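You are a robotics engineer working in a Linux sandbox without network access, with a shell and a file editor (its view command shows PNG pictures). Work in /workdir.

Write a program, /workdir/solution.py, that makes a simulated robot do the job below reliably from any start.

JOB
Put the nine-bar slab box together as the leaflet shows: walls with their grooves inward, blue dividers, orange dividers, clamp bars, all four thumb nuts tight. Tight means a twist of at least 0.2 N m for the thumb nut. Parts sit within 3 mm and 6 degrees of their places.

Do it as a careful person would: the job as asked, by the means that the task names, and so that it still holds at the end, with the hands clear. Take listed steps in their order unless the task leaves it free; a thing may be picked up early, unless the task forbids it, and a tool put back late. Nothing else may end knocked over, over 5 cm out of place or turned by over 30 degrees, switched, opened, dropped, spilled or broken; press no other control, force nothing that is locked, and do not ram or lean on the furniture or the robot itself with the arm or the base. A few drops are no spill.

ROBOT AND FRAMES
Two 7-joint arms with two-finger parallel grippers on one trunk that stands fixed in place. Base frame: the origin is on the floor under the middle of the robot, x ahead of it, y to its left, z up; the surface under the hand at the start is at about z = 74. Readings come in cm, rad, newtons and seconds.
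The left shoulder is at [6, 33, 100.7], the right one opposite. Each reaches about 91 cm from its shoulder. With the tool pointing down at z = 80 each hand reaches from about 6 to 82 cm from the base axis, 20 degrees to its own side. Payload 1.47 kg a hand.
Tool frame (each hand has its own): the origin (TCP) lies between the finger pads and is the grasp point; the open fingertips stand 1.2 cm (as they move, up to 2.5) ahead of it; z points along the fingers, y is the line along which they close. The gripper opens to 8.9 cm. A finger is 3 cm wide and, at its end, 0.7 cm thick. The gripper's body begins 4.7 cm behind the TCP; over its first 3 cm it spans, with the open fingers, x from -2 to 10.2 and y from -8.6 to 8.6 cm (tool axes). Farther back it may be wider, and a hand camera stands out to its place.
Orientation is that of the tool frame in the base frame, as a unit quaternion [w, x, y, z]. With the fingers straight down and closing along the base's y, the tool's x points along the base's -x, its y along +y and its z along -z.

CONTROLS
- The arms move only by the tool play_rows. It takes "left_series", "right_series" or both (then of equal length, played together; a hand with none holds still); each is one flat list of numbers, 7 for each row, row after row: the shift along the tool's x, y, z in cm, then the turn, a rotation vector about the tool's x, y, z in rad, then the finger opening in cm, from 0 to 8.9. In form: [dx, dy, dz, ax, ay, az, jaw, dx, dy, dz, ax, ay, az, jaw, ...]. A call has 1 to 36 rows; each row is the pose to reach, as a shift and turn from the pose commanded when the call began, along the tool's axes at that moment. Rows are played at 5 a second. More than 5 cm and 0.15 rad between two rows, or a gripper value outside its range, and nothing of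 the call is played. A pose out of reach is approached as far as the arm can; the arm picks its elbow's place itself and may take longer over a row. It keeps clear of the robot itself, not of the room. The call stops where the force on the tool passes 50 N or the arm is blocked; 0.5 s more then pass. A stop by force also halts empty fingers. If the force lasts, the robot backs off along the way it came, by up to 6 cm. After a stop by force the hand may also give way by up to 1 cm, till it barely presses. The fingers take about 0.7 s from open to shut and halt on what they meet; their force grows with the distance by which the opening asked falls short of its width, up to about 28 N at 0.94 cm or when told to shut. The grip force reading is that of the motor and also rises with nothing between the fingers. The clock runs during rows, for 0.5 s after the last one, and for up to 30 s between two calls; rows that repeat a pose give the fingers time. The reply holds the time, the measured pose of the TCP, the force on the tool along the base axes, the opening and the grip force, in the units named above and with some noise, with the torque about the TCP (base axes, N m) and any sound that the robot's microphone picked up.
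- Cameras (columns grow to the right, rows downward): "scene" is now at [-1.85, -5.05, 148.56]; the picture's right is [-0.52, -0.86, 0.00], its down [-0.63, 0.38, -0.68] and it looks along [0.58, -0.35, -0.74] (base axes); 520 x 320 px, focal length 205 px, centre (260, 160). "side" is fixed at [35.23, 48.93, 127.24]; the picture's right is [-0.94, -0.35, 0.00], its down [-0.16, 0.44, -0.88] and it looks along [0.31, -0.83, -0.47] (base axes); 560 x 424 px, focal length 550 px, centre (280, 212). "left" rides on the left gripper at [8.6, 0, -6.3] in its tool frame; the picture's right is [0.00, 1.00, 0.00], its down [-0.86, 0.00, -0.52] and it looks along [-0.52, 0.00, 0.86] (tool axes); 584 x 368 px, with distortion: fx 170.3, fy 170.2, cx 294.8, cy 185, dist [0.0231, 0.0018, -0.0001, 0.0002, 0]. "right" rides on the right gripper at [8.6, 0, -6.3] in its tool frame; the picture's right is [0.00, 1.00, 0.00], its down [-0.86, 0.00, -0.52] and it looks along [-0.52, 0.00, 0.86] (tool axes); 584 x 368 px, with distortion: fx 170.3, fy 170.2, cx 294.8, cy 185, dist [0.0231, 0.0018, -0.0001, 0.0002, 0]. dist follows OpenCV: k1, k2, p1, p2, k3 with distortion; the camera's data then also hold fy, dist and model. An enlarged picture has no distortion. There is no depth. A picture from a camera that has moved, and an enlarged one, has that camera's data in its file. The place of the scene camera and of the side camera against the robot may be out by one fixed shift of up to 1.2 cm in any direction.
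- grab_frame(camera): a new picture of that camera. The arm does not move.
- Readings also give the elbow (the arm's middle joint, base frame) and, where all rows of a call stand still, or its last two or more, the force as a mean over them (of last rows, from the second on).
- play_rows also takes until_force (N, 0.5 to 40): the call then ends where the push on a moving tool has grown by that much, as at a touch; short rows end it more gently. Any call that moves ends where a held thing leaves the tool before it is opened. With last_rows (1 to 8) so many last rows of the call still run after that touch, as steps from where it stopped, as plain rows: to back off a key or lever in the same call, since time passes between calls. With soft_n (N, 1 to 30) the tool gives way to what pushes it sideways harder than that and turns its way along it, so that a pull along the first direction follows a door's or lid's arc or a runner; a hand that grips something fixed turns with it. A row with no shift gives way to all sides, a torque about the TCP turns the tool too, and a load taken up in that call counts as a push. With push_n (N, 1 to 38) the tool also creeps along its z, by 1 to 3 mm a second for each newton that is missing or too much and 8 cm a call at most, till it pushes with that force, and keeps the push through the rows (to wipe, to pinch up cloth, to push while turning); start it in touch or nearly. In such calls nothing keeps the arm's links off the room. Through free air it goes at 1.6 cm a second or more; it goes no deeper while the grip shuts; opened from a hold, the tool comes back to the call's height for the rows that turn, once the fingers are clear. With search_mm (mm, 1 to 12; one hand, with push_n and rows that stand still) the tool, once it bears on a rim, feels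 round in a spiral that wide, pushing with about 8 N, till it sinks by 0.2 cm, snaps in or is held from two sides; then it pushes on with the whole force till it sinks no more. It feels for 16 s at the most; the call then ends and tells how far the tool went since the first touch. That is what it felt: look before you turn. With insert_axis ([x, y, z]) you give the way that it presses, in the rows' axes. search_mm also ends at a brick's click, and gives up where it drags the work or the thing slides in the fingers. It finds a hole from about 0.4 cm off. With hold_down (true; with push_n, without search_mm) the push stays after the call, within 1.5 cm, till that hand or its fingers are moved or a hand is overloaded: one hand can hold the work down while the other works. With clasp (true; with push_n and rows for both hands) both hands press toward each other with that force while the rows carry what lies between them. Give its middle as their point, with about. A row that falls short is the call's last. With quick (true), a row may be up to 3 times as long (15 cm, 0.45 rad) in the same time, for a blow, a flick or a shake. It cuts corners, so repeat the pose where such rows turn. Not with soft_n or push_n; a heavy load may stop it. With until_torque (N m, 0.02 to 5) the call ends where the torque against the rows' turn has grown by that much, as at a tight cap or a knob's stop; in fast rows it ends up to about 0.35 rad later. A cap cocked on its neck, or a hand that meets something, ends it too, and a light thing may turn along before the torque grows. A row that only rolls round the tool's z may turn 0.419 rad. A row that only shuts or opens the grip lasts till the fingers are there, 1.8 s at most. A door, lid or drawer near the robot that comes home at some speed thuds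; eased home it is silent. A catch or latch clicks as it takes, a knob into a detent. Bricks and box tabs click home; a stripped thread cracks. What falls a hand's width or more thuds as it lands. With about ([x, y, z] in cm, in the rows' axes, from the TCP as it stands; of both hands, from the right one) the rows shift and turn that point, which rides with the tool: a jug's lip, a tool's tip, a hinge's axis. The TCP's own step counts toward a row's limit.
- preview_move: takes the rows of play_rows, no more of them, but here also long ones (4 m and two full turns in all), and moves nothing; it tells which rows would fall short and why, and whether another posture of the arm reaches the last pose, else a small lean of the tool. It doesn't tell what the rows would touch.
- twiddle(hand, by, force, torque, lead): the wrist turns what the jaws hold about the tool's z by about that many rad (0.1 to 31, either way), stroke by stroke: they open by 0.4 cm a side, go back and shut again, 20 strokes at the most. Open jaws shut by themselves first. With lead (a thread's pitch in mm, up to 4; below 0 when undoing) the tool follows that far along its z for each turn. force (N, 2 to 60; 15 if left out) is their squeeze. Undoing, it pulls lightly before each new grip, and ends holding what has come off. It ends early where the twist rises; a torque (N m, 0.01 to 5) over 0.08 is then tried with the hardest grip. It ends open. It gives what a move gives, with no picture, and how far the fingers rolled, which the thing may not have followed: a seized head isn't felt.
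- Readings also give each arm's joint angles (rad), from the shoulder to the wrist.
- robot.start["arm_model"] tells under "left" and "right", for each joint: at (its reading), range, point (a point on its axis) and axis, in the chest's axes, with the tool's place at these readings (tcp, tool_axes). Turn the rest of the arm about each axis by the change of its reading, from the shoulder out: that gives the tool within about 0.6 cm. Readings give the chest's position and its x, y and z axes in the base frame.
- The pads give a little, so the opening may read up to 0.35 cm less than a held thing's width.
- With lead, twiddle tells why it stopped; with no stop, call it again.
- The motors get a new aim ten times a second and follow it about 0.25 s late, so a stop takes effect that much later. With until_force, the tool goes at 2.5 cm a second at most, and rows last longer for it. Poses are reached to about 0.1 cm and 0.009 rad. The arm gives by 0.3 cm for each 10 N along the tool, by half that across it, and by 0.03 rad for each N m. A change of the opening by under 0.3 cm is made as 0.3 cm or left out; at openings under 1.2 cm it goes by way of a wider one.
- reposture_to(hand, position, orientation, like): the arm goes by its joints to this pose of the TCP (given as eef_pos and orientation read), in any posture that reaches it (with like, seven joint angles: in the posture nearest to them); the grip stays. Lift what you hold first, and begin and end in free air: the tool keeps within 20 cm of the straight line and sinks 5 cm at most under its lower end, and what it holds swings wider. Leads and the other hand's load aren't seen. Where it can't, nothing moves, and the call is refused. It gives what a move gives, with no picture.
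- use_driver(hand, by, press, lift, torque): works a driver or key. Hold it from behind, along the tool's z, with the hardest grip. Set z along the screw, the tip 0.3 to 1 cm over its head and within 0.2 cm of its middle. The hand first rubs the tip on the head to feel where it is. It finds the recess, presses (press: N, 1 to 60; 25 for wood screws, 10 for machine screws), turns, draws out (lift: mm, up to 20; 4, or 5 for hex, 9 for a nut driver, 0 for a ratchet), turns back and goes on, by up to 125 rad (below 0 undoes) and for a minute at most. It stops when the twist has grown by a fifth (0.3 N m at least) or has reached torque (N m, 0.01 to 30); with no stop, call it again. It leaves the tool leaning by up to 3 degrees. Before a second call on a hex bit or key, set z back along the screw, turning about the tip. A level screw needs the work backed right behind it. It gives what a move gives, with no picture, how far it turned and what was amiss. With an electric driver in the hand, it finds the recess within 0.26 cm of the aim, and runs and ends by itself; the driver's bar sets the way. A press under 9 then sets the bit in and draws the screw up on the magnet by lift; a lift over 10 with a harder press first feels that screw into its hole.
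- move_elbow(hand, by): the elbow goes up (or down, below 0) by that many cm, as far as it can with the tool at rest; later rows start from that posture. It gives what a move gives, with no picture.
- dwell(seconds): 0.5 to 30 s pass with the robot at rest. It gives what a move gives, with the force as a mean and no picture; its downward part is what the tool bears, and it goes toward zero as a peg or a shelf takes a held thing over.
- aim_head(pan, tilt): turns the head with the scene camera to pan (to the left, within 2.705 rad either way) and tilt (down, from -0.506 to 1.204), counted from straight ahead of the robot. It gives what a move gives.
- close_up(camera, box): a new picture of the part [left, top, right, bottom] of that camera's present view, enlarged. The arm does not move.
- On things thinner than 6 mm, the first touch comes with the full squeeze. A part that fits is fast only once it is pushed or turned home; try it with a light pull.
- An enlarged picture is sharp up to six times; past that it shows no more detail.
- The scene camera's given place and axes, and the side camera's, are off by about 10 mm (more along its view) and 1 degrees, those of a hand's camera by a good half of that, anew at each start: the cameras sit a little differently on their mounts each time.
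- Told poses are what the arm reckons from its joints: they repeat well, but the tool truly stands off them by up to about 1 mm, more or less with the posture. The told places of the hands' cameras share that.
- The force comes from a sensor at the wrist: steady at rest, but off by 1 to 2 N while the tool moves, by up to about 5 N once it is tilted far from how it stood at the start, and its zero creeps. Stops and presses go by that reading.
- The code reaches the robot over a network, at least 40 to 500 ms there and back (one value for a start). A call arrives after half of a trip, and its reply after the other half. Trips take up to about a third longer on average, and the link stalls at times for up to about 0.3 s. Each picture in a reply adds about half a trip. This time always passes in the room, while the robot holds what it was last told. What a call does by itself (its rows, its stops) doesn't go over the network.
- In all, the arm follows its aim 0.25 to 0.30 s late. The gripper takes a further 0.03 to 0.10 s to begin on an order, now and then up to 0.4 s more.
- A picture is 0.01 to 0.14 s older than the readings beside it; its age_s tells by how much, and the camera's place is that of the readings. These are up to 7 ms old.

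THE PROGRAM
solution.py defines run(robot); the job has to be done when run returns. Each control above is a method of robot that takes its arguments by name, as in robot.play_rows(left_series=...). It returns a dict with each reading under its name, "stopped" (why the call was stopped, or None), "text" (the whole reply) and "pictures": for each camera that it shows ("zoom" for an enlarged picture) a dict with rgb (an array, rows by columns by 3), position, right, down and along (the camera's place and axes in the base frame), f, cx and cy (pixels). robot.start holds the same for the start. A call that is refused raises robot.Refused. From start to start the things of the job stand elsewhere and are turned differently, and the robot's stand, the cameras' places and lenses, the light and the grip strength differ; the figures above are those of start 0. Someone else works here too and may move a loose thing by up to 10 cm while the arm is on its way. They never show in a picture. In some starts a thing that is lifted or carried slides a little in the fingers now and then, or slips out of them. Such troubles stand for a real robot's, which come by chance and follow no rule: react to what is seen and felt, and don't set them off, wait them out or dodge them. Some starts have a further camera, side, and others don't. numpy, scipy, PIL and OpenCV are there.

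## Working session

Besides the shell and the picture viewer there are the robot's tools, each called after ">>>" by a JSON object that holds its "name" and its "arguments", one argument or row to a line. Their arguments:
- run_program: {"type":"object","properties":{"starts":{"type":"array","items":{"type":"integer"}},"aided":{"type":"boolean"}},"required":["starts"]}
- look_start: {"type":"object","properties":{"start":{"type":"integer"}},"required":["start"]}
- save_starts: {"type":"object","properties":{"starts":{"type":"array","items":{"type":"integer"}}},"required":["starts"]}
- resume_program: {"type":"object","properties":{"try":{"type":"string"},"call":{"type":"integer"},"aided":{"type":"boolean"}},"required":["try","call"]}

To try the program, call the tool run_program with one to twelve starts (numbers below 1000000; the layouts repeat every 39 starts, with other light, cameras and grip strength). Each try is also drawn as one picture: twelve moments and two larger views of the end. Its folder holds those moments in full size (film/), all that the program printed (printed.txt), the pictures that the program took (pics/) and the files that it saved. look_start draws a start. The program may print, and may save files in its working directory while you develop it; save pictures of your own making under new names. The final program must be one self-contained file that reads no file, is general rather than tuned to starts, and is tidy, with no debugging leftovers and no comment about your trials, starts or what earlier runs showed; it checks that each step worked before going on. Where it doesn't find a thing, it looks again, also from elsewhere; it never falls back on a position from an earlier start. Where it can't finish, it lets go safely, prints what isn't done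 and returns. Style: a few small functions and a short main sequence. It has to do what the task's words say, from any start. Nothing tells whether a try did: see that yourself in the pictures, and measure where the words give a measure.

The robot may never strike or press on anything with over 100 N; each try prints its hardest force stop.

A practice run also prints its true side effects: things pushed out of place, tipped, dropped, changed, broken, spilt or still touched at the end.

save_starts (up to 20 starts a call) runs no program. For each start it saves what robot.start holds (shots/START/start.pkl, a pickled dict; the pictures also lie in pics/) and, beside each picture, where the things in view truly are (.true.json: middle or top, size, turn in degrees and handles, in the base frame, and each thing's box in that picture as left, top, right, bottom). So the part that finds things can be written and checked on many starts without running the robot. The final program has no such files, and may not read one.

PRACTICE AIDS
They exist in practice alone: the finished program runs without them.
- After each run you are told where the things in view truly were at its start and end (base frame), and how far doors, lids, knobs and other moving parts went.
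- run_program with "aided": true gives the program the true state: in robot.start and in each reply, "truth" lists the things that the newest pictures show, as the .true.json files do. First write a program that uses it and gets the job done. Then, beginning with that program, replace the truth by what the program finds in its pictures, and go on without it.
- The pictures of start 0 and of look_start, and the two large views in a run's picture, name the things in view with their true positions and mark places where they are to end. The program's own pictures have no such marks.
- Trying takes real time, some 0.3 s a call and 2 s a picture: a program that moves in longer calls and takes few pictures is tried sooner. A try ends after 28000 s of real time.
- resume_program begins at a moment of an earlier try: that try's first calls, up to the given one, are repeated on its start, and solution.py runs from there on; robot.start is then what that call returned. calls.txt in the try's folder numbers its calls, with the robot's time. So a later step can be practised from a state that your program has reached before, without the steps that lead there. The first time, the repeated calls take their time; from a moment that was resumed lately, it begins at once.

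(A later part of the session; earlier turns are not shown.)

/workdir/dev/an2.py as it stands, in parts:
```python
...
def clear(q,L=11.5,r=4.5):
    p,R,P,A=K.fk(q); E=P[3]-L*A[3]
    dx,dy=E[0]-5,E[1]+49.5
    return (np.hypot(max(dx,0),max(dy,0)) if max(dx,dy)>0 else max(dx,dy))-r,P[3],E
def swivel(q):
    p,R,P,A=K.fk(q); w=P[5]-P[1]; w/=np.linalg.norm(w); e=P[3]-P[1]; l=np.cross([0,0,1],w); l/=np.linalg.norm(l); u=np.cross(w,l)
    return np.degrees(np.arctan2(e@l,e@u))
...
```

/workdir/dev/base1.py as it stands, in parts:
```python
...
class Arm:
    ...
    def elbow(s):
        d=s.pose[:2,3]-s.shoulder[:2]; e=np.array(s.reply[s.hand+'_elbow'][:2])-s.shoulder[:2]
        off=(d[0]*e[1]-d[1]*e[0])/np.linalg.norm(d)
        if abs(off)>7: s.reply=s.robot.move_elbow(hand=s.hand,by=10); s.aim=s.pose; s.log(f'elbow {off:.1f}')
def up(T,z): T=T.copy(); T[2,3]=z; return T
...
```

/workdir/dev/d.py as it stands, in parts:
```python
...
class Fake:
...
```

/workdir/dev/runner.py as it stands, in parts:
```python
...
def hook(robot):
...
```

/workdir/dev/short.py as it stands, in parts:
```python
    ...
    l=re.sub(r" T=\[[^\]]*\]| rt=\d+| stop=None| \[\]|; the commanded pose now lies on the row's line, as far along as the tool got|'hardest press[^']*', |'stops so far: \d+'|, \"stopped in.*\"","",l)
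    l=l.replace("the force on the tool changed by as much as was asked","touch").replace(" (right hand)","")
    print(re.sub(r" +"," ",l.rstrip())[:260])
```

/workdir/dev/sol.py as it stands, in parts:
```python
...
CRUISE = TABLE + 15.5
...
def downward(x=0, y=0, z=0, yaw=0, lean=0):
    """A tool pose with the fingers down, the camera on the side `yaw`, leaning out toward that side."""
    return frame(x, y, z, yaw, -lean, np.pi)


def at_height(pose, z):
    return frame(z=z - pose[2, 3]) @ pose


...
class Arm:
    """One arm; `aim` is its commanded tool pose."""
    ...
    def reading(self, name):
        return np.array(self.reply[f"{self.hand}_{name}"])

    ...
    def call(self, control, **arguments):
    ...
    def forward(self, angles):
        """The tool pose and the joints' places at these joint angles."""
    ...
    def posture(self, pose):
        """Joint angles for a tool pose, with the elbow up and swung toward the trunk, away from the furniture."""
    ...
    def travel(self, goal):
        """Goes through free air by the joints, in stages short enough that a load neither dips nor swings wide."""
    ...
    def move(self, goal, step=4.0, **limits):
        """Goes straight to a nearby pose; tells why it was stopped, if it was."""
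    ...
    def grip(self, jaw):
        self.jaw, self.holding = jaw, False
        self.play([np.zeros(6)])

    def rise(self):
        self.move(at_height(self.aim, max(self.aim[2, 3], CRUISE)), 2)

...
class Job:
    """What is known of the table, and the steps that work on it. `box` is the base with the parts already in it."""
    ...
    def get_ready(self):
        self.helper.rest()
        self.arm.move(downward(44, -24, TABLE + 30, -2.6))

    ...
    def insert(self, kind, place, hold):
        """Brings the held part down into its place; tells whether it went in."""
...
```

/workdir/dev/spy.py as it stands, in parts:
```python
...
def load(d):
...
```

```bash
cd /workdir; python - <<'E'
import sys,glob; sys.path.insert(0,'/workdir/dev')
import spy,numpy as np,pickle
for f in sorted(glob.glob('runs/*/replies.pkl')):
    out=[]
    with open(f,'rb') as g:
        while True:
            try: out.append(pickle.load(g))
            except Exception: break
    v=[r['right_finger_force'] for n,k,r in out if 'right_finger_force' in r and 2<r['right_finger_gap']<2.7 and r['right_finger_force']>5]
    if v: print(f.split('/')[1],len(v),np.percentile(v,[5,50,95]))
E
```

```text
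013_start39 5 [27.26 27.9  28.46]
013_start64 15 [27.5  27.8  28.33]
013_start66 6 [21.47 21.95 22.18]
014_start39 63 [27.21 27.9  28.4 ]
014_start64 15 [27.47 27.8  28.53]
014_start66 6 [21.82 22.   22.35]
015_start39 76 [27.3 27.9 28.3]
016_start39 42 [27.4  28.   28.39]
017_start39 70 [27.4 27.9 28.3]
018_start39 162 [27.5 27.9 28.5]
018_start40 166 [27.32 27.9  28.4 ]
018_start60 186 [27.4 27.9 28.4]
018_start64 34 [27.4  27.85 28.2 ]
```

```bash
cd /workdir; n=$(grep -n "^#start_nut" runs/018_start60/log.txt | head -1 | cut -d: -f1); W=330 dev/lg 018_start60 $((n-3)) $((n+10)); for r in 018_start39 018_start40; do grep -A4 "^#start_nut" runs/$r/log.txt | sed -E 's/ +/ /g; s/; the commanded.*//; s/\(right hand\)//; s/T=\[[^]]*\]//; s/the right tool went since the//' | cut -c1-210; done
```

```text
465 grab_frame
 #fit base n=11 v=2 q=0.78 at [64.87 -29.14 74.6 94.12] moved [0.06 -0.03 0 -0.03 0 0] true [64.9, -29.2, 78.1] -86.0 0 err [-0.03 0.06 -3.5]
466 repos p=[72.6,-17.99,89.44] a=19.2,-0.2,-0.1 F=[0.0,0.2,-0.4] T=[-0.04,-0.01,-0.02] g=2.53
#start_nut [72.58 -17.96 83.84 19.12 0 180]
467 play_ p=[72.55,-17.98,86.02] a=19.2,-0.2,-0.1 F=[-0.1,0.3,-0.2] T=[-0.04,-0.01,-0.01] g=2.53
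468 play_ p=[72.35,-17.91,84.35] a=18.6,0.5,-0.2 F=[-3.2,1.1,6.2] T=[0.03,0.11,0.0] g=2.53 the right tool went since the first touch: [-0.2, 0.09, -0.1]
469 play_ p=[72.32,-17.94,84.24] a=-147.1,0.1,0.2 F=[-7.3,0.4,8.1] T=[0.0,0.1,0.01] g=2.53
470 play_ p=[72.32,-17.93,84.24] a=-147.4,0.2,0.3 F=[-1.0,1.6,2.5] T=[0.11,-0.01,0.01] g=2.53
 #start_nut -> False
471 play_ p=[72.27,-18.35,88.49] a=-147.6,0.8,-0.0 F=[-2.4,-2.1,-10.1] T=[-0.06,-0.01,-0.02] g=2.53
472 repos p=[60.38,-25.24,93.69] a=19.3,-0.1,0.0 F=[-0.6,-0.6,1.1] T=[-0.01,-0.12,-0.04] g=0.0
473 play_ p=[60.41,-25.39,93.01] a=19.3,0.1,0.1 F=[0.1,0.4,-0.3] T=[-0.05,0.02,-0.02] g=1.41 heard: thud
474 play_ p=[60.41,-25.39,92.99] a=19.3,0.0,0.1 F=[0.3,0.4,-0.2] T=[-0.05,0.05,-0.01] g=1.41
 #attempt -> False
#start_nut [ 72.87 -17.69 83.85 15.29 0. -180. ]
449 play_ t=591.1 p=[72.84,-17.7,86.08] a=15.2,-0.0,0.0 F=[0.0,-0.5,0.1]  g=2.6 rt=722
450 play_ t=596.3 p=[72.77,-17.76,84.43] a=14.9,0.7,0.0 F=[0.3,-0.3,0.5]  g=2.6  first touch: [-0.03, -0.01, 0.0] | stopped in row 5 : it sank and bears again, or is held from two sides
451 play_ t=599.3 p=[72.82,-17.74,84.38] a=-147.4,-0.6,0.3 F=[-0.4,-0.3,-0.1]  g=2.56 rt=747
452 play_ t=600.2 p=[72.82,-17.73,84.38] a=-147.4,-0.5,0.3 F=[-0.2,-1.9,-5.1]  g=2.56 rt=749
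--
#start_nut [ 55.87 -17.75 83.86 15.2 -0. -180. ]
525 play_ t=721.7 p=[55.83,-17.76,86.03] a=15.3,-0.0,-0.1 F=[0.0,-0.5,-0.4]  g=2.56 rt=967
526 play_ t=730.0 p=[55.45,-17.89,84.47] a=14.7,0.4,0.1 F=[-7.3,-2.2,4.5]  g=2.52  first touch: [-0.39, -0.12, -0.02] | stopped in row 5 : it sank and bears again, or is held from two sides
527 play_ t=732.3 p=[55.47,-17.88,84.4] a=-151.6,-0.3,-0.1 F=[-9.0,-1.8,3.8]  g=2.52 rt=1002
528 play_ t=733.2 p=[55.51,-17.85,84.4] a=-151.6,-0.4,-0.1 F=[-5.3,-1.5,-2.0]  g=2.52 rt=1005
--
#start_nut [ 73.01 -38.83 83.89 0.1 -0. -180. ]
612 play_ t=880.0 p=[72.95,-38.82,86.07] a=0.5,-0.1,0.0 F=[-0.3,-0.1,0.0]  g=2.52 rt=1314
613 play_ t=885.8 p=[72.88,-38.86,84.48] a=-0.6,1.0,0.0 F=[-1.2,-0.3,1.2]  g=2.52  first touch: [-0.08, -0.01, -0.01] | stopped in row 5 : it sank and bears again, or is held from two sides
614 play_ t=888.0 p=[72.84,-38.88,84.43] a=-166.0,-0.9,0.1 F=[-4.1,-0.1,0.5]  g=2.52 rt=1341
615 play_ t=888.9 p=[72.84,-38.87,84.43] a=-166.0,-0.9,0.2 F=[1.2,-1.0,-5.9]  g=2.52 rt=1345
--
#start_nut [ 56.11 -38.9 83.89 0.41 -0. -180. ]
711 play_ t=1045.3 p=[56.11,-38.89,86.07] a=0.5,0.0,0.1 F=[-0.4,-0.2,-0.6]  g=2.52 rt=1580
712 play_ t=1053.0 p=[56.0,-38.84,84.27] a=-0.2,-0.1,-0.1 F=[-0.3,-1.0,0.9]  g=2.52  first touch: [-0.19, 0.01, -0.45] | stopped in row 5 : it sank and bears again, or is held from two sides
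713 play_ t=1055.3 p=[55.96,-38.82,84.22] a=-176.7,0.5,0.2 F=[-3.9,-0.1,0.2]  g=2.52 rt=1627
714 play_ t=1056.2 p=[55.93,-38.79,84.22] a=-176.4,0.5,0.2 F=[-0.6,-1.1,-7.2]  g=2.52 rt=1631
#start_nut [ 73.08 -19.88 83.82 10.23 0. -180. ]
431 play_ t=655.2 p=[73.0,-19.98,86.03] a=10.6,0.1,-0.0 F=[-0.6,-0.4,-0.1]  g=2.55 rt=806
432 play_ t=662.2 p=[72.94,-19.93,84.4] a=10.7,0.0,0.2 F=[-0.2,-0.3,0.2]  g=2.55  first touch: [-0.07, 0.03, -0.36] | stopped in row 5 : it sank and bears again, or is held from two sides
433 play_ t=664.5 p=[73.08,-19.87,84.33] a=-149.8,-0.4,-0.0 F=[4.7,1.0,-1.6]  g=2.55 rt=834
434 play_ t=665.5 p=[73.08,-19.87,84.33] a=-149.7,-0.1,-0.1 F=[1.7,0.7,-4.7]  g=2.55 rt=838
--
#start_nut [ 56.18 -18.53 83.81 10.26 0. -180. ]
527 play_ t=843.0 p=[56.27,-18.57,85.97] a=10.4,-0.0,0.0 F=[-0.4,-0.8,-0.9]  g=2.55 rt=1142
528 play_ t=853.1 p=[56.01,-18.52,84.38] a=10.4,0.1,-0.4 F=[-0.6,-1.3,0.7]  g=2.52  first touch: [-0.24, 0.13, -0.43] | stopped in row 5 : it sank and bears again, or is held from two sides
529 play_ t=855.8 p=[56.08,-18.5,84.31] a=-152.1,-0.2,0.3 F=[-0.3,-1.2,-1.4]  g=2.52 rt=1184
530 play_ t=856.9 p=[56.08,-18.49,84.31] a=-152.1,0.1,0.3 F=[2.2,-0.7,-6.3]  g=2.52 rt=1187
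--
#start_nut [ 71.32 -41.01 83.85 -4.83 0. -180. ]
621 play_ t=1024.0 p=[71.32,-40.93,86.02] a=-4.9,0.2,-0.2 F=[-0.4,-0.1,0.1]  g=2.61 rt=1450
622 play_ t=1030.1 p=[71.32,-41.02,84.33] a=-4.9,-0.1,-0.1 F=[-1.0,-0.1,0.1]  g=2.61  first touch: [0.01, -0.01, -0.03] | stopped in row 5 : it sank and bears again, or is held from two sides
623 play_ t=1032.6 p=[71.31,-41.02,84.27] a=-168.9,0.2,-0.1 F=[-0.7,-0.3,-1.3]  g=2.61 rt=1475
624 play_ t=1033.7 p=[71.31,-41.02,84.28] a=-169.0,0.2,-0.1 F=[1.0,-0.9,-6.1]  g=2.61 rt=1478
--
#start_nut [ 54.39 -39.61 83.92 -4.75 0. -180. ]
760 play_ t=1268.2 p=[54.4,-39.65,86.07] a=-4.9,0.1,0.1 F=[-0.9,-0.6,-0.4]  g=2.52 rt=1851
761 play_ t=1278.9 p=[54.09,-39.57,84.28] a=-4.9,0.5,-0.1 F=[-0.8,-0.5,0.1]  g=2.52  first touch: [-0.33, 0.01, -0.43] | stopped in row 5 : it sank and bears again, or is held from two sides
762 play_ t=1281.3 p=[54.29,-39.51,84.21] a=-178.6,-0.7,0.5 F=[1.5,-1.0,-2.4]  g=2.52 rt=1912
763 play_ t=1282.4 p=[54.26,-39.49,84.22] a=-178.9,-0.7,0.2 F=[0.0,-1.2,-7.3]  g=2.52 rt=1917
```

```bash
cd /workdir; cat dev/an2.py dev/an4.py dev/d.py; cat dev/truths.py | head -30
```

```text
import sys; sys.path.insert(0,'/workdir/dev')
import pickle, numpy as np
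from kin import Kin
from base1 import tool
np.set_printoptions(precision=2,suppress=True,linewidth=200)
K=Kin(pickle.load(open('/workdir/shots/4/start.pkl','rb')),'right')
def clear(q,L=11.5,r=4.5):
    p,R,P,A=K.fk(q); E=P[3]-L*A[3]
    dx,dy=E[0]-5,E[1]+49.5
    return (np.hypot(max(dx,0),max(dy,0)) if max(dx,dy)>0 else max(dx,dy))-r,P[3],E
def swivel(q):
    p,R,P,A=K.fk(q); w=P[5]-P[1]; w/=np.linalg.norm(w); e=P[3]-P[1]; l=np.cross([0,0,1],w); l/=np.linalg.norm(l); u=np.cross(w,l)
    return np.degrees(np.arctan2(e@l,e@u))
if __name__=='__main__':
  for tag,h,T,q,e,st,t,txt in pickle.load(open('/workdir/runs/009_start4/rec.pkl','rb')):
    if h=='right' and clear(np.array(q))[0]<2.5: print(t,'leant' in txt,*clear(np.array(q)))
  rng=np.random.default_rng(0)
  for h in (-1.2,-0.8,0.8,1.1,1.3):
    c=np.array([58,-33,90,0.]); T=tool(*c)
    q=np.array([h,0.25/np.cos(h),-h,1.9,0,1,0]); q,ok=K.ik(T[:3,3],T[:3,:3],q); q0=q.copy()
    print('== h',h,q,ok,swivel(q))
    for g in ((68,-10,88,0),(69,0,80,0),(69,-57,80,0),(72,-28,85,90),(50,-45,88,0),(50,-60,88,0),(45,-45,88,90),(45,-45,88,-90),(38,-50,88,0),(38,-50,77,0),(36,-15,88,0),(36,-33,100,0)):
        q=q0.copy(); g=np.array(g,float); g[3]=np.radians(g[3]); m=99
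        for x in np.linspace(c,g,15):
            T=tool(*x); q,ok=K.ik(T[:3,3],T[:3,:3],q); m=min(m,clear(q)[0])
        print(g,q,ok,'sw %.0f minclear %.1f'%(swivel(q),m),clear(q)[1])
import spy,numpy as np,sys,collections
from an2 import clear,swivel
rows=[]
for d in sys.argv[1:]:
    L=spy.load(d); prev=None
    for i,(n,kw,r) in enumerate(L):
        if 'right_elbow' not in r: continue
        q=np.array(r['right_joint angles'])
        if 'right_series' in kw:
            a=np.reshape(kw['right_series'],(-1,7)); p=r['right_eef_pos']
            if abs(a[-1,:6]).max()>0: rows.append((np.hypot(p[0]-6,p[1]+33),p[1],p[2],len(a),np.linalg.norm(a[-1,:3]),a[-1,5],swivel(prev),swivel(q)-swivel(prev),clear(q)[0],*q[[0,2,3]]))
        prev=q
R=np.array(rows); R=R[np.argsort(R[:,0].round(),kind='stable')]
print('radius y z rows len roll swivel drift clear j1 j3 j4'); print(R[(R[:,0]<42)&(R[:,4]>1)][:26].round(1))
F=R[R[:,0]>=42]; print(F[np.argsort(F[:,8])[:5]].round(1)); print(F[np.argsort(-abs(F[:,7]))[:5]].round(1))
"""dev: load survey data from a spied run"""
import numpy as np, cv2, spy, mont, time, pickle, os, sol, warnings
from sol import *
warnings.simplefilter('ignore')
np.set_printoptions(precision=2,suppress=True,linewidth=200)
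class Fake:
    def __init__(s,start): s.start=start
def load(d,limit=999):
    L=spy.load(d); R=Arm(Fake(L[0][2]),'right',0.42); V=[]
    for name,kw,r in L[1:]:
        if 'right_eef_pos' in r: R.reply=r
        if name in('grab_frame','close_up') and kw['camera']=='right' and len(V)<limit:
            p=dict(list(r['pictures'].values())[0]); p['rgb']=cv2.imread(p['file'])[:,:,::-1]
            v=View(p,R.pose,R.gap,R.mount); v.truth=r.get('truth',[]); v.file=p['file']; V.append(v)
    f=f'/workdir/runs/{d}/mount.npy'
    if os.path.exists(f): R.mount[:]=np.load(f)
    else:
        t=time.time(); m=R.mount.copy(); calibrate(V[:8]); np.save(f,R.mount); c=coords(inv(m)@R.mount); print(d,'calib %.1fs'%(time.time()-t),c[:3],np.degrees(c[3:]))
    return V
KINDS={k.name:k for k in (BASE,LONG,SHORT,BLUE,ORANGE,BAR,NUT)}
def tthing(t):
    n=t['name'].replace('slab box ','')
    if n not in KINDS: return None
    c=list(t['centre'])
    if n=='base': c[2]=74.6
    if 'divider' in n and abs(c[2]-77.05)<.06: c[2]=77.05
    if 'divider' in n and abs(c[2]-77.65)<.06: c[2]=77.65
    return Thing(KINDS[n],frame(*c,np.radians(t['yaw'])))
def tthings(V):
    out=[]
    for v in V:
        for t in filter(None,map(tthing,v.truth)):
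            if not any(o.kind is t.kind and norm(o.pose[:3,3]-t.pose[:3,3])<.5 for o in out): out.append(t)
    return out
def err(a,b):
    e=coords(inv(b)@a); e[3:]=np.degrees(e[3:]); return e
def overlay(vw,things,others=(),k=2):
    im=cv2.resize(np.clip(vw.image,0,255).astype(np.uint8)[:,:,::-1],None,fx=k,fy=k,interpolation=cv2.INTER_CUBIC)
    m=np.concatenate([t.points for t in things]); m=m[vw.sees(m,[*things,*others])]
    for p in (vw.project(m)+.5)*k-.5: cv2.circle(im,tuple(np.round(p*16).astype(int)),12,(0,255,0),-1,cv2.LINE_AA,4)
    return im
import json,glob,pickle
def load(s):
    out=[]
    for f in sorted(glob.glob(f'/workdir/shots/{s}/pics/*.true.json')):
        for t in json.load(open(f))['things']:
            if not any(o['name']==t['name'] and o['centre']==t['centre'] for o in out): out.append(t)
    return out
if __name__=='__main__':
  for s in range(40):
    T=load(s)
    d=pickle.load(open(f'/workdir/shots/{s}/start.pkl','rb'))
    print('==',s,list(d['pictures']),d['left_eef_pos'],d['right_eef_pos'],d['head pan, tilt'],d['chest position'])
    names=sorted(set(t['name'] for t in T))
    print('  ',' | '.join(n.replace('divider','d').replace('slab box ','')+' '+' '.join(f"({t['centre'][0]:.0f},{t['centre'][1]:.0f},{t.get('yaw'):.0f})" for t in T if t['name']==n) for n in names))
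```

```bash
cd /workdir; ls shots | tr '\n' ' '; python - <<'E'
import json,glob,numpy as np
for s in range(39):
    T={}
    for f in glob.glob(f'shots/{s}/pics/*.true.json'):
        d=json.load(open(f))
        for t in (d if isinstance(d,list) else d.get('things',[])):
            if t['name'] in('thumb nut','clamp bar'): T[(t['name'],tuple(t['centre']))]=t
    r=sorted((round(np.hypot(c[0]-6,c[1]+33),1),n[-3:]) for n,c in T)
    print(s,len(r),r[:2],end=' | ')
E
```

```text
0 1 10 11 12 13 14 15 16 17 18 19 2 20 21 22 23 24 25 26 27 28 29 3 30 31 32 33 34 35 36 37 38 39 4 5 6 7 8 9 0 6 [(np.float64(36.9), 'bar'), (np.float64(40.4), 'nut')] | 1 6 [(np.float64(43.7), 'bar'), (np.float64(50.5), 'bar')] | 2 6 [(np.float64(40.6), 'bar'), (np.float64(40.9), 'nut')] | 3 6 [(np.float64(35.7), 'bar'), (np.float64(39.0), 'nut')] | 4 6 [(np.float64(39.7), 'bar'), (np.float64(45.0), 'nut')] | 5 6 [(np.float64(35.0), 'nut'), (np.float64(45.3), 'bar')] | 6 6 [(np.float64(36.7), 'bar'), (np.float64(45.4), 'nut')] | 7 6 [(np.float64(39.8), 'bar'), (np.float64(45.9), 'nut')] | 8 6 [(np.float64(32.8), 'bar'), (np.float64(40.9), 'nut')] | 9 6 [(np.float64(37.9), 'nut'), (np.float64(38.4), 'nut')] | 10 6 [(np.float64(32.1), 'bar'), (np.float64(44.4), 'nut')] | 11 6 [(np.float64(40.4), 'nut'), (np.float64(44.2), 'bar')] | 12 6 [(np.float64(37.7), 'nut'), (np.float64(45.0), 'bar')] | 13 6 [(np.float64(36.4), 'nut'), (np.float64(37.8), 'nut')] | 14 6 [(np.float64(41.3), 'bar'), (np.float64(46.8), 'bar')] | 15 5 [(np.float64(39.6), 'nut'), (np.float64(45.0), 'bar')] | 16 6 [(np.float64(35.4), 'bar'), (np.float64(48.0), 'nut')] | 17 6 [(np.float64(39.9), 'nut'), (np.float64(40.9), 'bar')] | 18 6 [(np.float64(33.2), 'nut'), (np.float64(34.6), 'nut')] | 19 6 [(np.float64(39.2), 'nut'), (np.float64(45.0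), 'bar')] | 20 6 [(np.float64(38.5), 'bar'), (np.float64(49.6), 'nut')] | 21 6 [(np.float64(34.2), 'nut'), (np.float64(42.3), 'nut')] | 22 6 [(np.float64(34.7), 'bar'), (np.float64(50.1), 'nut')] | 23 6 [(np.float64(36.8), 'bar'), (np.float64(41.4), 'bar')] | 24 6 [(np.float64(35.5), 'bar'), (np.float64(43.7), 'nut')] | 25 6 [(np.float64(41.9), 'nut'), (np.float64(46.3), 'nut')] | 26 6 [(np.float64(40.8), 'bar'), (np.float64(41.5), 'bar')] | 27 6 [(np.float64(40.9), 'bar'), (np.float64(45.3), 'nut')] | 28 6 [(np.float64(34.1), 'bar'), (np.float64(43.1), 'nut')] | 29 6 [(np.float64(33.8), 'bar'), (np.float64(36.5), 'nut')] | 30 6 [(np.float64(32.8), 'bar'), (np.float64(50.5), 'nut')] | 31 6 [(np.float64(34.1), 'bar'), (np.float64(38.7), 'bar')] | 32 6 [(np.float64(37.3), 'nut'), (np.float64(42.3), 'nut')] | 33 6 [(np.float64(38.2), 'nut'), (np.float64(42.1), 'bar')] | 34 6 [(np.float64(38.8), 'bar'), (np.float64(41.9), 'nut')] | 35 6 [(np.float64(41.2), 'bar'), (np.float64(42.0), 'bar')] | 36 6 [(np.float64(37.2), 'bar'), (np.float64(40.1), 'nut')] | 37 6 [(np.float64(36.9), 'nut'), (np.float64(38.9), 'bar')] | 38 6 [(np.float64(35.3), 'nut'), (np.float64(40.7), 'nut')] | 
```

```bash
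cd /workdir/dev; python an4.py 018_start39 018_start40 018_start60 018_start64 014_start66 2>&1 | tail -42; n=$(grep -n "leant" ../runs/018_start64/log.txt | head -1 | cut -d: -f1); W=250 ./lg 018_start64 $((n-10)) $((n+4))
```

```text
radius y z rows len roll swivel drift clear j1 j3 j4
[[ 31.4 -28.   78.6   6.   10.8   0.   27.6 -15.2   8.3   2.3  -2.    2.8]
 [ 31.4 -28.   76.6   5.    2.    0.   12.4  -5.8   7.2   2.1  -1.9   2.8]
 [ 31.4 -28.   89.5   7.   12.8   0.    6.6  22.1  13.3   2.5  -2.3   2.7]
 [ 31.2 -37.   78.6   6.   10.9  -0.   28.4 -14.7   8.    2.   -2.    2.8]
 [ 31.3 -37.   76.7   5.    2.   -0.   13.6  -6.2   5.3   1.9  -1.9   2.8]
 [ 31.3 -37.   89.6   7.   12.9  -0.    7.4  22.3  16.2   2.2  -2.3   2.7]
 [ 33.5 -45.9  79.4   6.   10.1  -0.   27.3 -15.1   6.5   1.6  -1.9   2.7]
 [ 33.  -45.5  77.    7.   12.8  -0.   -4.6  -4.3  -4.6   1.1  -1.6   2.7]
 [ 33.6 -46.   78.6   6.   10.9   0.   27.2 -17.1   5.2   1.5  -1.9   2.7]
 [ 33.5 -46.   76.6   5.    2.    0.   10.  -12.5  -1.7   1.4  -1.8   2.7]
 [ 33.6 -46.   89.5   7.   12.9   0.   -2.9  30.5  16.3   1.8  -2.3   2.6]
 [ 33.5 -45.9  76.7   6.    2.8  -0.   12.2 -16.8  -2.9   1.3  -1.7   2.7]
 [ 36.5 -46.   78.6   6.   10.8   0.   26.8 -16.9   5.4   1.1  -1.4   2.6]
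 [ 36.4 -46.   76.7   5.    2.    0.   10.    2.9   7.7   0.9  -1.2   2.6]
 [ 36.4 -45.9  89.5   7.   12.8   0.   13.   12.5  14.2   1.7  -2.1   2.5]
 [ 36.4 -46.1  79.4   6.   10.1  -0.   26.8 -16.7   5.3   1.2  -1.5   2.6]
 [ 36.4 -46.   76.6   6.    2.8  -0.   10.2   3.    7.9   0.9  -1.1   2.6]
 [ 36.4 -46.   89.5   7.   12.9  -0.   13.1  12.6  14.2   1.7  -2.1   2.5]
 [ 37.  -16.6  79.4   6.   10.1   0.   26.3 -15.9  12.1   2.   -1.5   2.6]
 [ 37.  -16.6  76.6   6.    2.8   0.   10.3   3.5  15.8   1.7  -1.1   2.6]
 [ 37.  -16.6  89.5   7.   12.8   0.   13.8  10.9  11.8   2.5  -2.1   2.5]
 [ 39.  -24.  104.    6.   20.5  -0.5  19.7  16.   15.1  -0.9   0.9   2.1]
 [ 39.  -24.  104.    5.   17.4  -0.5  27.4   7.2  14.6  -0.9   0.9   2.1]
 [ 39.  -24.  103.9   5.   16.8  -0.5  16.1   9.7  10.8  -0.8   0.8   2.1]
 [ 39.1 -24.  104.    7.   26.6  -0.5  18.5  12.8  13.2  -0.9   0.9   2.1]
 [ 39.1 -23.9 104.   13.   49.9  -0.5   5.5  33.4  16.6  -1.    1.    2.1]]
[[ 55.8 -61.1  89.4   7.   12.9   0.   24.4  -2.3  10.    0.2  -0.8   1.8]
 [ 48.7 -39.5  84.5  13.    0.1  -4.9  55.  -43.3  10.3   0.6  -0.8   2.1]
 [ 42.4 -45.   89.4   7.   12.4  -0.   23.5  -2.6  10.4   1.4  -1.8   2.3]
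 [ 60.5 -64.   89.6   7.   12.8  -0.   23.1  -1.1  10.5   0.1  -0.8   1.7]
 [ 42.3 -44.9  89.5   7.   12.6  -0.   23.8  -2.7  10.5   1.4  -1.8   2.3]]
[[ 48.7 -39.5  84.5  13.    0.1  -4.9  55.  -43.3  10.3   0.6  -0.8   2.1]
 [ 50.3 -38.9  84.6  13.    0.1  -4.9  54.6 -42.5  11.5   0.5  -0.7   2.1]
 [ 48.9 -39.6  83.8  12.    0.1  -4.7  54.5 -42.   10.9   0.6  -0.7   2.1]
 [ 48.8 -39.6  83.7  12.    0.1   4.7  12.5  41.8  27.8   1.1  -1.4   2.1]
 [ 48.8 -39.6  83.7  12.    0.1   4.7  12.5  41.7  27.8   1.1  -1.4   2.1]]
433 grab_frame
 #fit clamp bar n=1 v=2 q=0.90 at [36.93 -45.89 74.5 112.46] moved [0.1 0.02 0 0.22 0 0] true [37.0, -46.0, 74.5] -68.0 0 err [-0.07 0.11 0]
#grasp clamp bar@[36.9 -45.9 74.5 112.5] right [36.93 -45.89 76.65 -67.54 0 -180]
434 repos p=[37.0,-45.9,89.56] a=-67.6,-0.2,0.0 F=[0.6,-0.4,-0.3] T=[0.05,0.06,-0.01] g=3.56
435 play_ p=[36.98,-45.88,89.52] a=-67.6,-0.0,0.0 F=[0.1,-0.2,-0.1] T=[0.02,0.01,0.0] g=3.53
436 play_ p=[36.92,-45.86,79.4] a=-67.6,-0.2,0.0 F=[0.2,-0.5,0.2] T=[0.08,0.0,0.0] g=3.53
437 play_ p=[36.93,-45.9,76.69] a=-67.6,0.2,-0.0 F=[0.2,-0.4,-0.4] T=[0.05,0.01,0.0] g=3.53
 #lower -> 0.04 [36.93 -45.89 76.65 -67.54 0 -180] 2.75
438 play_ p=[36.91,-45.91,76.67] a=-67.6,-0.0,0.0 F=[-1.0,0.0,2.4] T=[0.13,0.01,0.05] g=2.2
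 #grasp -> [-0.01 0 2.17 -180 0 180]
439 play_ p=[36.55,-45.53,76.98] a=-67.2,0.3,-1.0 F=[0.1,-0.2,-1.4] T=[0.04,0.01,0.01] g=2.2 the right forearm leant on something, up to 38 N | stopped in row 2 (right hand): the arm was blocked (forearm on something outside); the commanded pose is n
REFUSED reposture_to it found no way there; nothing moved {'hand': 'right', 'position': [48.026763990871444, -41.45587479711101, 84.98999996746738], 'like': [1.2459894898828878, 0.4086540215939234, -1.47627191093261, 2.3341642831316705, 0.55776581842
#attempt raised Refused('it found no way there; nothing moved')
#add raised Refused('it found no way there; nothing moved')
Traceback (most recent call last):
```

```bash
cd /workdir/dev; python - <<'E'
from d import *
from an2 import clear,swivel
st=pickle.load(open('/workdir/shots/4/start.pkl','rb'))
print(st['arm_model']['right']['range'])
for sw in (0.42,0.65):
  A=Arm(Fake(st),'right',sw)
  for x,y in ((27,-33),(30,-33),(33,-33),(37,-33),(30,-46),(37,-46),(30,-20),(37,-20),(44,-33)):
    o=[]
    for z in (76.5,89.5):
        p=downward(x,y,z,0); q=A.posture(p); o.append(f'{q} e={norm((A.forward(q)[0]-p)[:3,3]):.2f} c={clear(q)[0]:.0f} {clear(q)[1].round()}')
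    print(sw,x,y,*o)
E
grep -h "truly\|moved" ../runs/018_start40/printed.txt | head; python - <<'E'
import sys,glob,pickle,numpy as np
# moves of things by the other person seen so far
for f in sorted(glob.glob('/workdir/runs/*/replies.pkl')):
    pass
E
```

```text
[[-3.05433, 3.05433], [-2.02458, 2.05949], [-3.05433, 3.05433], [-0.05236, 3.15905], [-3.05433, 3.05433], [-1.65806, 3.10669], [-3.05433, 3.05433]]
0.42 27 -33 [-1.31 -0.42 -1.7  -2.35 -2.61  0.93 -0.23] e=0.00 c=33 [ -2. -22. 127.] [ 2.79  1.   -2.79  2.96  0.32  1.18 -0.28] e=0.00 c=10 [-14. -24. 121.]
0.42 30 -33 [-1.66 -0.43 -1.4  -2.25 -2.59  0.9  -0.26] e=0.00 c=34 [  2. -21. 128.] [ 2.71  0.85 -2.7   2.88  0.37  1.09 -0.31] e=0.00 c=11 [-10. -23. 124.]
0.42 33 -33 [ 2.06  0.44 -1.83  2.89  0.89  0.55 -0.62] e=0.00 c=14 [  5. -21. 128.] [ 2.6   0.72 -2.61  2.8   0.4   1.03 -0.33] e=0.00 c=12 [ -6. -23. 126.]
0.42 37 -33 [ 1.75  0.42 -1.58  2.76  0.87  0.56 -0.62] e=0.00 c=15 [  9. -20. 127.] [ 2.43  0.59 -2.45  2.68  0.44  0.98 -0.36] e=0.00 c=12 [ -2. -22. 127.]
0.42 30 -46 [ 1.54  0.43 -1.82  2.88  0.89  0.55 -1.11] e=0.00 c=13 [ 11. -22. 128.] [ 2.1   0.71 -2.6   2.79  0.41  1.03 -0.83] e=0.00 c=18 [  0. -18. 126.]
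0.42 37 -46 [ 1.17  0.42 -1.44  2.67  0.85  0.58 -1.  ] e=0.00 c=13 [ 16. -23. 127.] [ 1.9   0.52 -2.32  2.6   0.46  0.97 -0.77] e=0.00 c=15 [  6. -21. 128.]
0.42 30 -20 [ 2.53  0.43 -1.81  2.88  0.89  0.55 -0.12] e=0.00 c=15 [ -0. -22. 128.] [ 3.09  0.71 -2.6   2.79  0.41  1.03  0.16] e=0.00 c=5 [-10. -29. 126.]
0.42 37 -20 [ 1.97  0.42 -1.43  2.67  0.84  0.58 -0.21] e=0.00 c=18 [  6. -19. 127.] [ 2.69  0.52 -2.32  2.6   0.46  0.97  0.03] e=0.00 c=10 [ -3. -25. 128.]
0.42 44 -33 [ 1.3   0.45 -1.22  2.53  0.8   0.6  -0.58] e=0.00 c=17 [ 15. -20. 126.] [ 2.01  0.44 -2.06  2.45  0.47  0.96 -0.37] e=0.00 c=13 [  6. -22. 128.]
0.65 27 -33 [ 2.35  0.71 -1.96  3.07  1.11  0.74 -0.69] e=0.00 c=19 [ -3. -17. 124.] [ 2.61  1.07 -2.61  2.94  0.49  1.24 -0.43] e=0.00 c=16 [-13. -19. 119.]
0.65 30 -33 [-1.57 -0.65 -1.46 -2.23 -2.34  1.   -0.37] e=0.00 c=38 [  1. -16. 124.] [ 2.5   0.94 -2.51  2.86  0.55  1.17 -0.47] e=0.00 c=17 [ -9. -18. 121.]
0.65 33 -33 [-1.76 -0.67 -1.32 -2.13 -2.33  0.99 -0.39] e=0.00 c=39 [  4. -15. 124.] [ 2.37  0.84 -2.39  2.78  0.6   1.13 -0.5 ] e=0.00 c=18 [ -5. -17. 123.]
0.65 37 -33 [ 1.18  0.71  1.96 -2.   -2.34  1.   -0.4 ] e=0.00 c=39 [  8. -15. 124.] [ 2.19  0.74 -2.23  2.66  0.64  1.09 -0.53] e=0.00 c=19 [ -1. -16. 125.]
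0.65 30 -46 [ 0.87  0.68  1.83 -2.12 -2.33  0.99 -0.89] e=0.00 c=39 [ 13. -17. 124.] [ 1.86  0.83 -2.38  2.77  0.6   1.12 -1.  ] e=0.00 c=24 [  4. -14. 123.]
0.65 37 -46 [-1.93 -0.65  1.68  2.64  1.08  0.76 -1.16] e=0.00 c=21 [ 17. -18. 124.] [ 1.66  0.69 -2.12  2.58  0.66  1.08 -0.93] e=0.00 c=21 [  9. -16. 125.]
0.65 30 -20 [-1.28 -0.68 -1.31 -2.12 -2.33  0.99  0.1 ] e=0.00 c=35 [ -4. -18. 124.] [ 2.85  0.83 -2.38  2.77  0.6   1.12 -0.01] e=0.00 c=11 [-11. -24. 123.]
0.65 37 -20 [ 1.47  0.74  2.03 -1.91 -2.35  1.02  0.  ] e=0.00 c=39 [  3. -15. 124.] [ 2.46  0.69 -2.12  2.58  0.66  1.08 -0.14] e=0.00 c=16 [ -4. -19. 125.]
0.65 44 -33 [-1.73 -0.67  1.81  2.49  1.04  0.78 -0.74] e=0.00 c=23 [ 14. -15. 123.] [ 1.83  0.63 -1.92  2.43  0.69  1.07 -0.54] e=0.00 c=19 [  7. -16. 125.]
```

```bash
cd /workdir; cat > solution.py <<'E'
import sys; sys.path.insert(0,'/workdir/dev')
from runner import *
from an2 import clear,swivel
def run(robot):
    robot=hook(robot); job=Job(robot); a=job.arm; job.get_ready(); a.grip(3.6)
    def sw(): q=a.reading('joint angles'); return '%.0f/%.0f'%(swivel(q),clear(q)[0])
    def tuck():
        p=a.pose; s=sw()
        if swivel(a.reading('joint angles'))>20: return s
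        a.call('move_elbow',hand='right',by=-3); return s+'>'+sw()+'(%.2f)'%norm((a.pose-p)[:3,3])
    for S,use in ((0.42,tuck),(0.7,sw)):
      a.swivel=S
      for x,y in ((37,-46),(37,-33),(32,-46),(32,-33),(32,-20),(33,-55),(29,-38)):
        try:
            a.travel(downward(x,y,CRUISE,-0.5)); o=[sw()]
            a.move(at_height(a.aim,79.4),2); o.append(use())
            a.move(at_height(a.aim,76.65),0.5,until_force=6); o.append(use())
            a.rise(); o.append(sw())
            print(S,x,y,*o)
        except Exception as e: print(S,x,y,repr(e)[:80])
E
```

```text
(no output)
```

>>> {"name": "run_program", "arguments": {
  "starts": [64],
  "aided": true
}}

```text
start 64: the program ran to its end; ended at 133 s after 69 calls; force stops 0; side effects: none; picture: runs/019_start64/film.png
truly, at the start (base frame, cm): slab box base middle [75.9, -34.9, 78.1], turned -94.0 degrees; long wall middle [73.9, -16.7, 77.1], turned 0.0 degrees; long wall middle [73.9, -50.1, 77.1], turned -180.0 degrees; short wall middle [73.9, -12.4, 77.1], turned 0.0 degrees; short wall middle [73.9, -54.4, 77.1], turned -180.0 degrees; blue divider middle [73.9, -8.4, 77.1], turned 0.0 degrees; blue divider middle [73.9, -58.4, 77.1], turned -180.0 degrees; orange divider middle [73.9, -4.9, 77.1], turned 0.0 degrees; orange divider middle [73.9, -61.9, 77.1], turned -180.0 degrees; clamp bar middle [61.7, -36.2, 74.5], turned -86.0 degrees; clamp bar middle [56.6, -38.3, 74.5], turned -93.0 degrees; thumb nut middle [59.0, -12.3, 74.6], turned -64.0 degrees; thumb nut middle [50.6, -11.4, 74.6], turned 87.0 degrees; thumb nut middle [47.5, -28.0, 74.6], turned 126.0 degrees; thumb nut middle [51.9, -39.2, 74.6], turned 92.0 degrees; green soap strip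 middle [59.9, 35.3, 74.7], turned -1.0 degrees
truly, at the end (base frame, cm): slab box base middle [75.9, -34.9, 78.1], turned -94.0 degrees; long wall middle [73.9, -16.7, 77.1], turned 0.0 degrees; long wall middle [73.9, -50.1, 77.1], turned -180.0 degrees; short wall middle [73.9, -12.4, 77.1], turned 0.0 degrees; short wall middle [73.9, -54.4, 77.1], turned -180.0 degrees; blue divider middle [73.9, -8.4, 77.1], turned 0.0 degrees; blue divider middle [73.9, -58.4, 77.1], turned -180.0 degrees; orange divider middle [73.9, -4.9, 77.1], turned 0.0 degrees; orange divider middle [73.9, -61.9, 77.1], turned -180.0 degrees; clamp bar middle [61.7, -36.2, 74.5], turned -86.0 degrees; clamp bar middle [56.6, -38.3, 74.5], turned -93.0 degrees; thumb nut middle [59.0, -12.3, 74.6], turned -64.0 degrees; thumb nut middle [50.6, -11.4, 74.6], turned 87.0 degrees; thumb nut middle [47.5, -28.0, 74.6], turned 126.0 degrees; thumb nut middle [51.9, -39.2, 74.6], turned 92.0 degrees; green soap strip middle [59.9, 35.3, 74.7], turned -1.0 degrees
0.42 37 -46 27/16 11/6>27/15(0.02) 24/14 39/22
0.42 37 -33 28/14 15/9>28/16(0.03) 22/14 40/20
0.42 32 -46 28/19 16/10>31/17(0.04) 25/14 44/26
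0.42 32 -33 29/14 18/10>32/17(0.05) 25/14 44/21
0.42 32 -20 29/9 21/11 15/11>28/17(0.06) 45/17
0.42 33 -55 26/16 10/4>26/13(0.02) 24/11 37/20
0.42 29 -38 29/17 20/12>34/19(0.01) 27/15 46/25
0.7 37 -46 41/23 31/17 28/16 41/23
0.7 37 -33 43/22 31/18 27/16 42/22
0.7 32 -46 42/25 30/17 24/13 42/25
0.7 32 -33 44/21 33/17 25/14 44/21
0.7 32 -20 44/16 33/17 26/16 44/16
0.7 33 -55 41/22 31/15 29/14 40/21
0.7 29 -38 44/24 33/18 26/14 45/24
```

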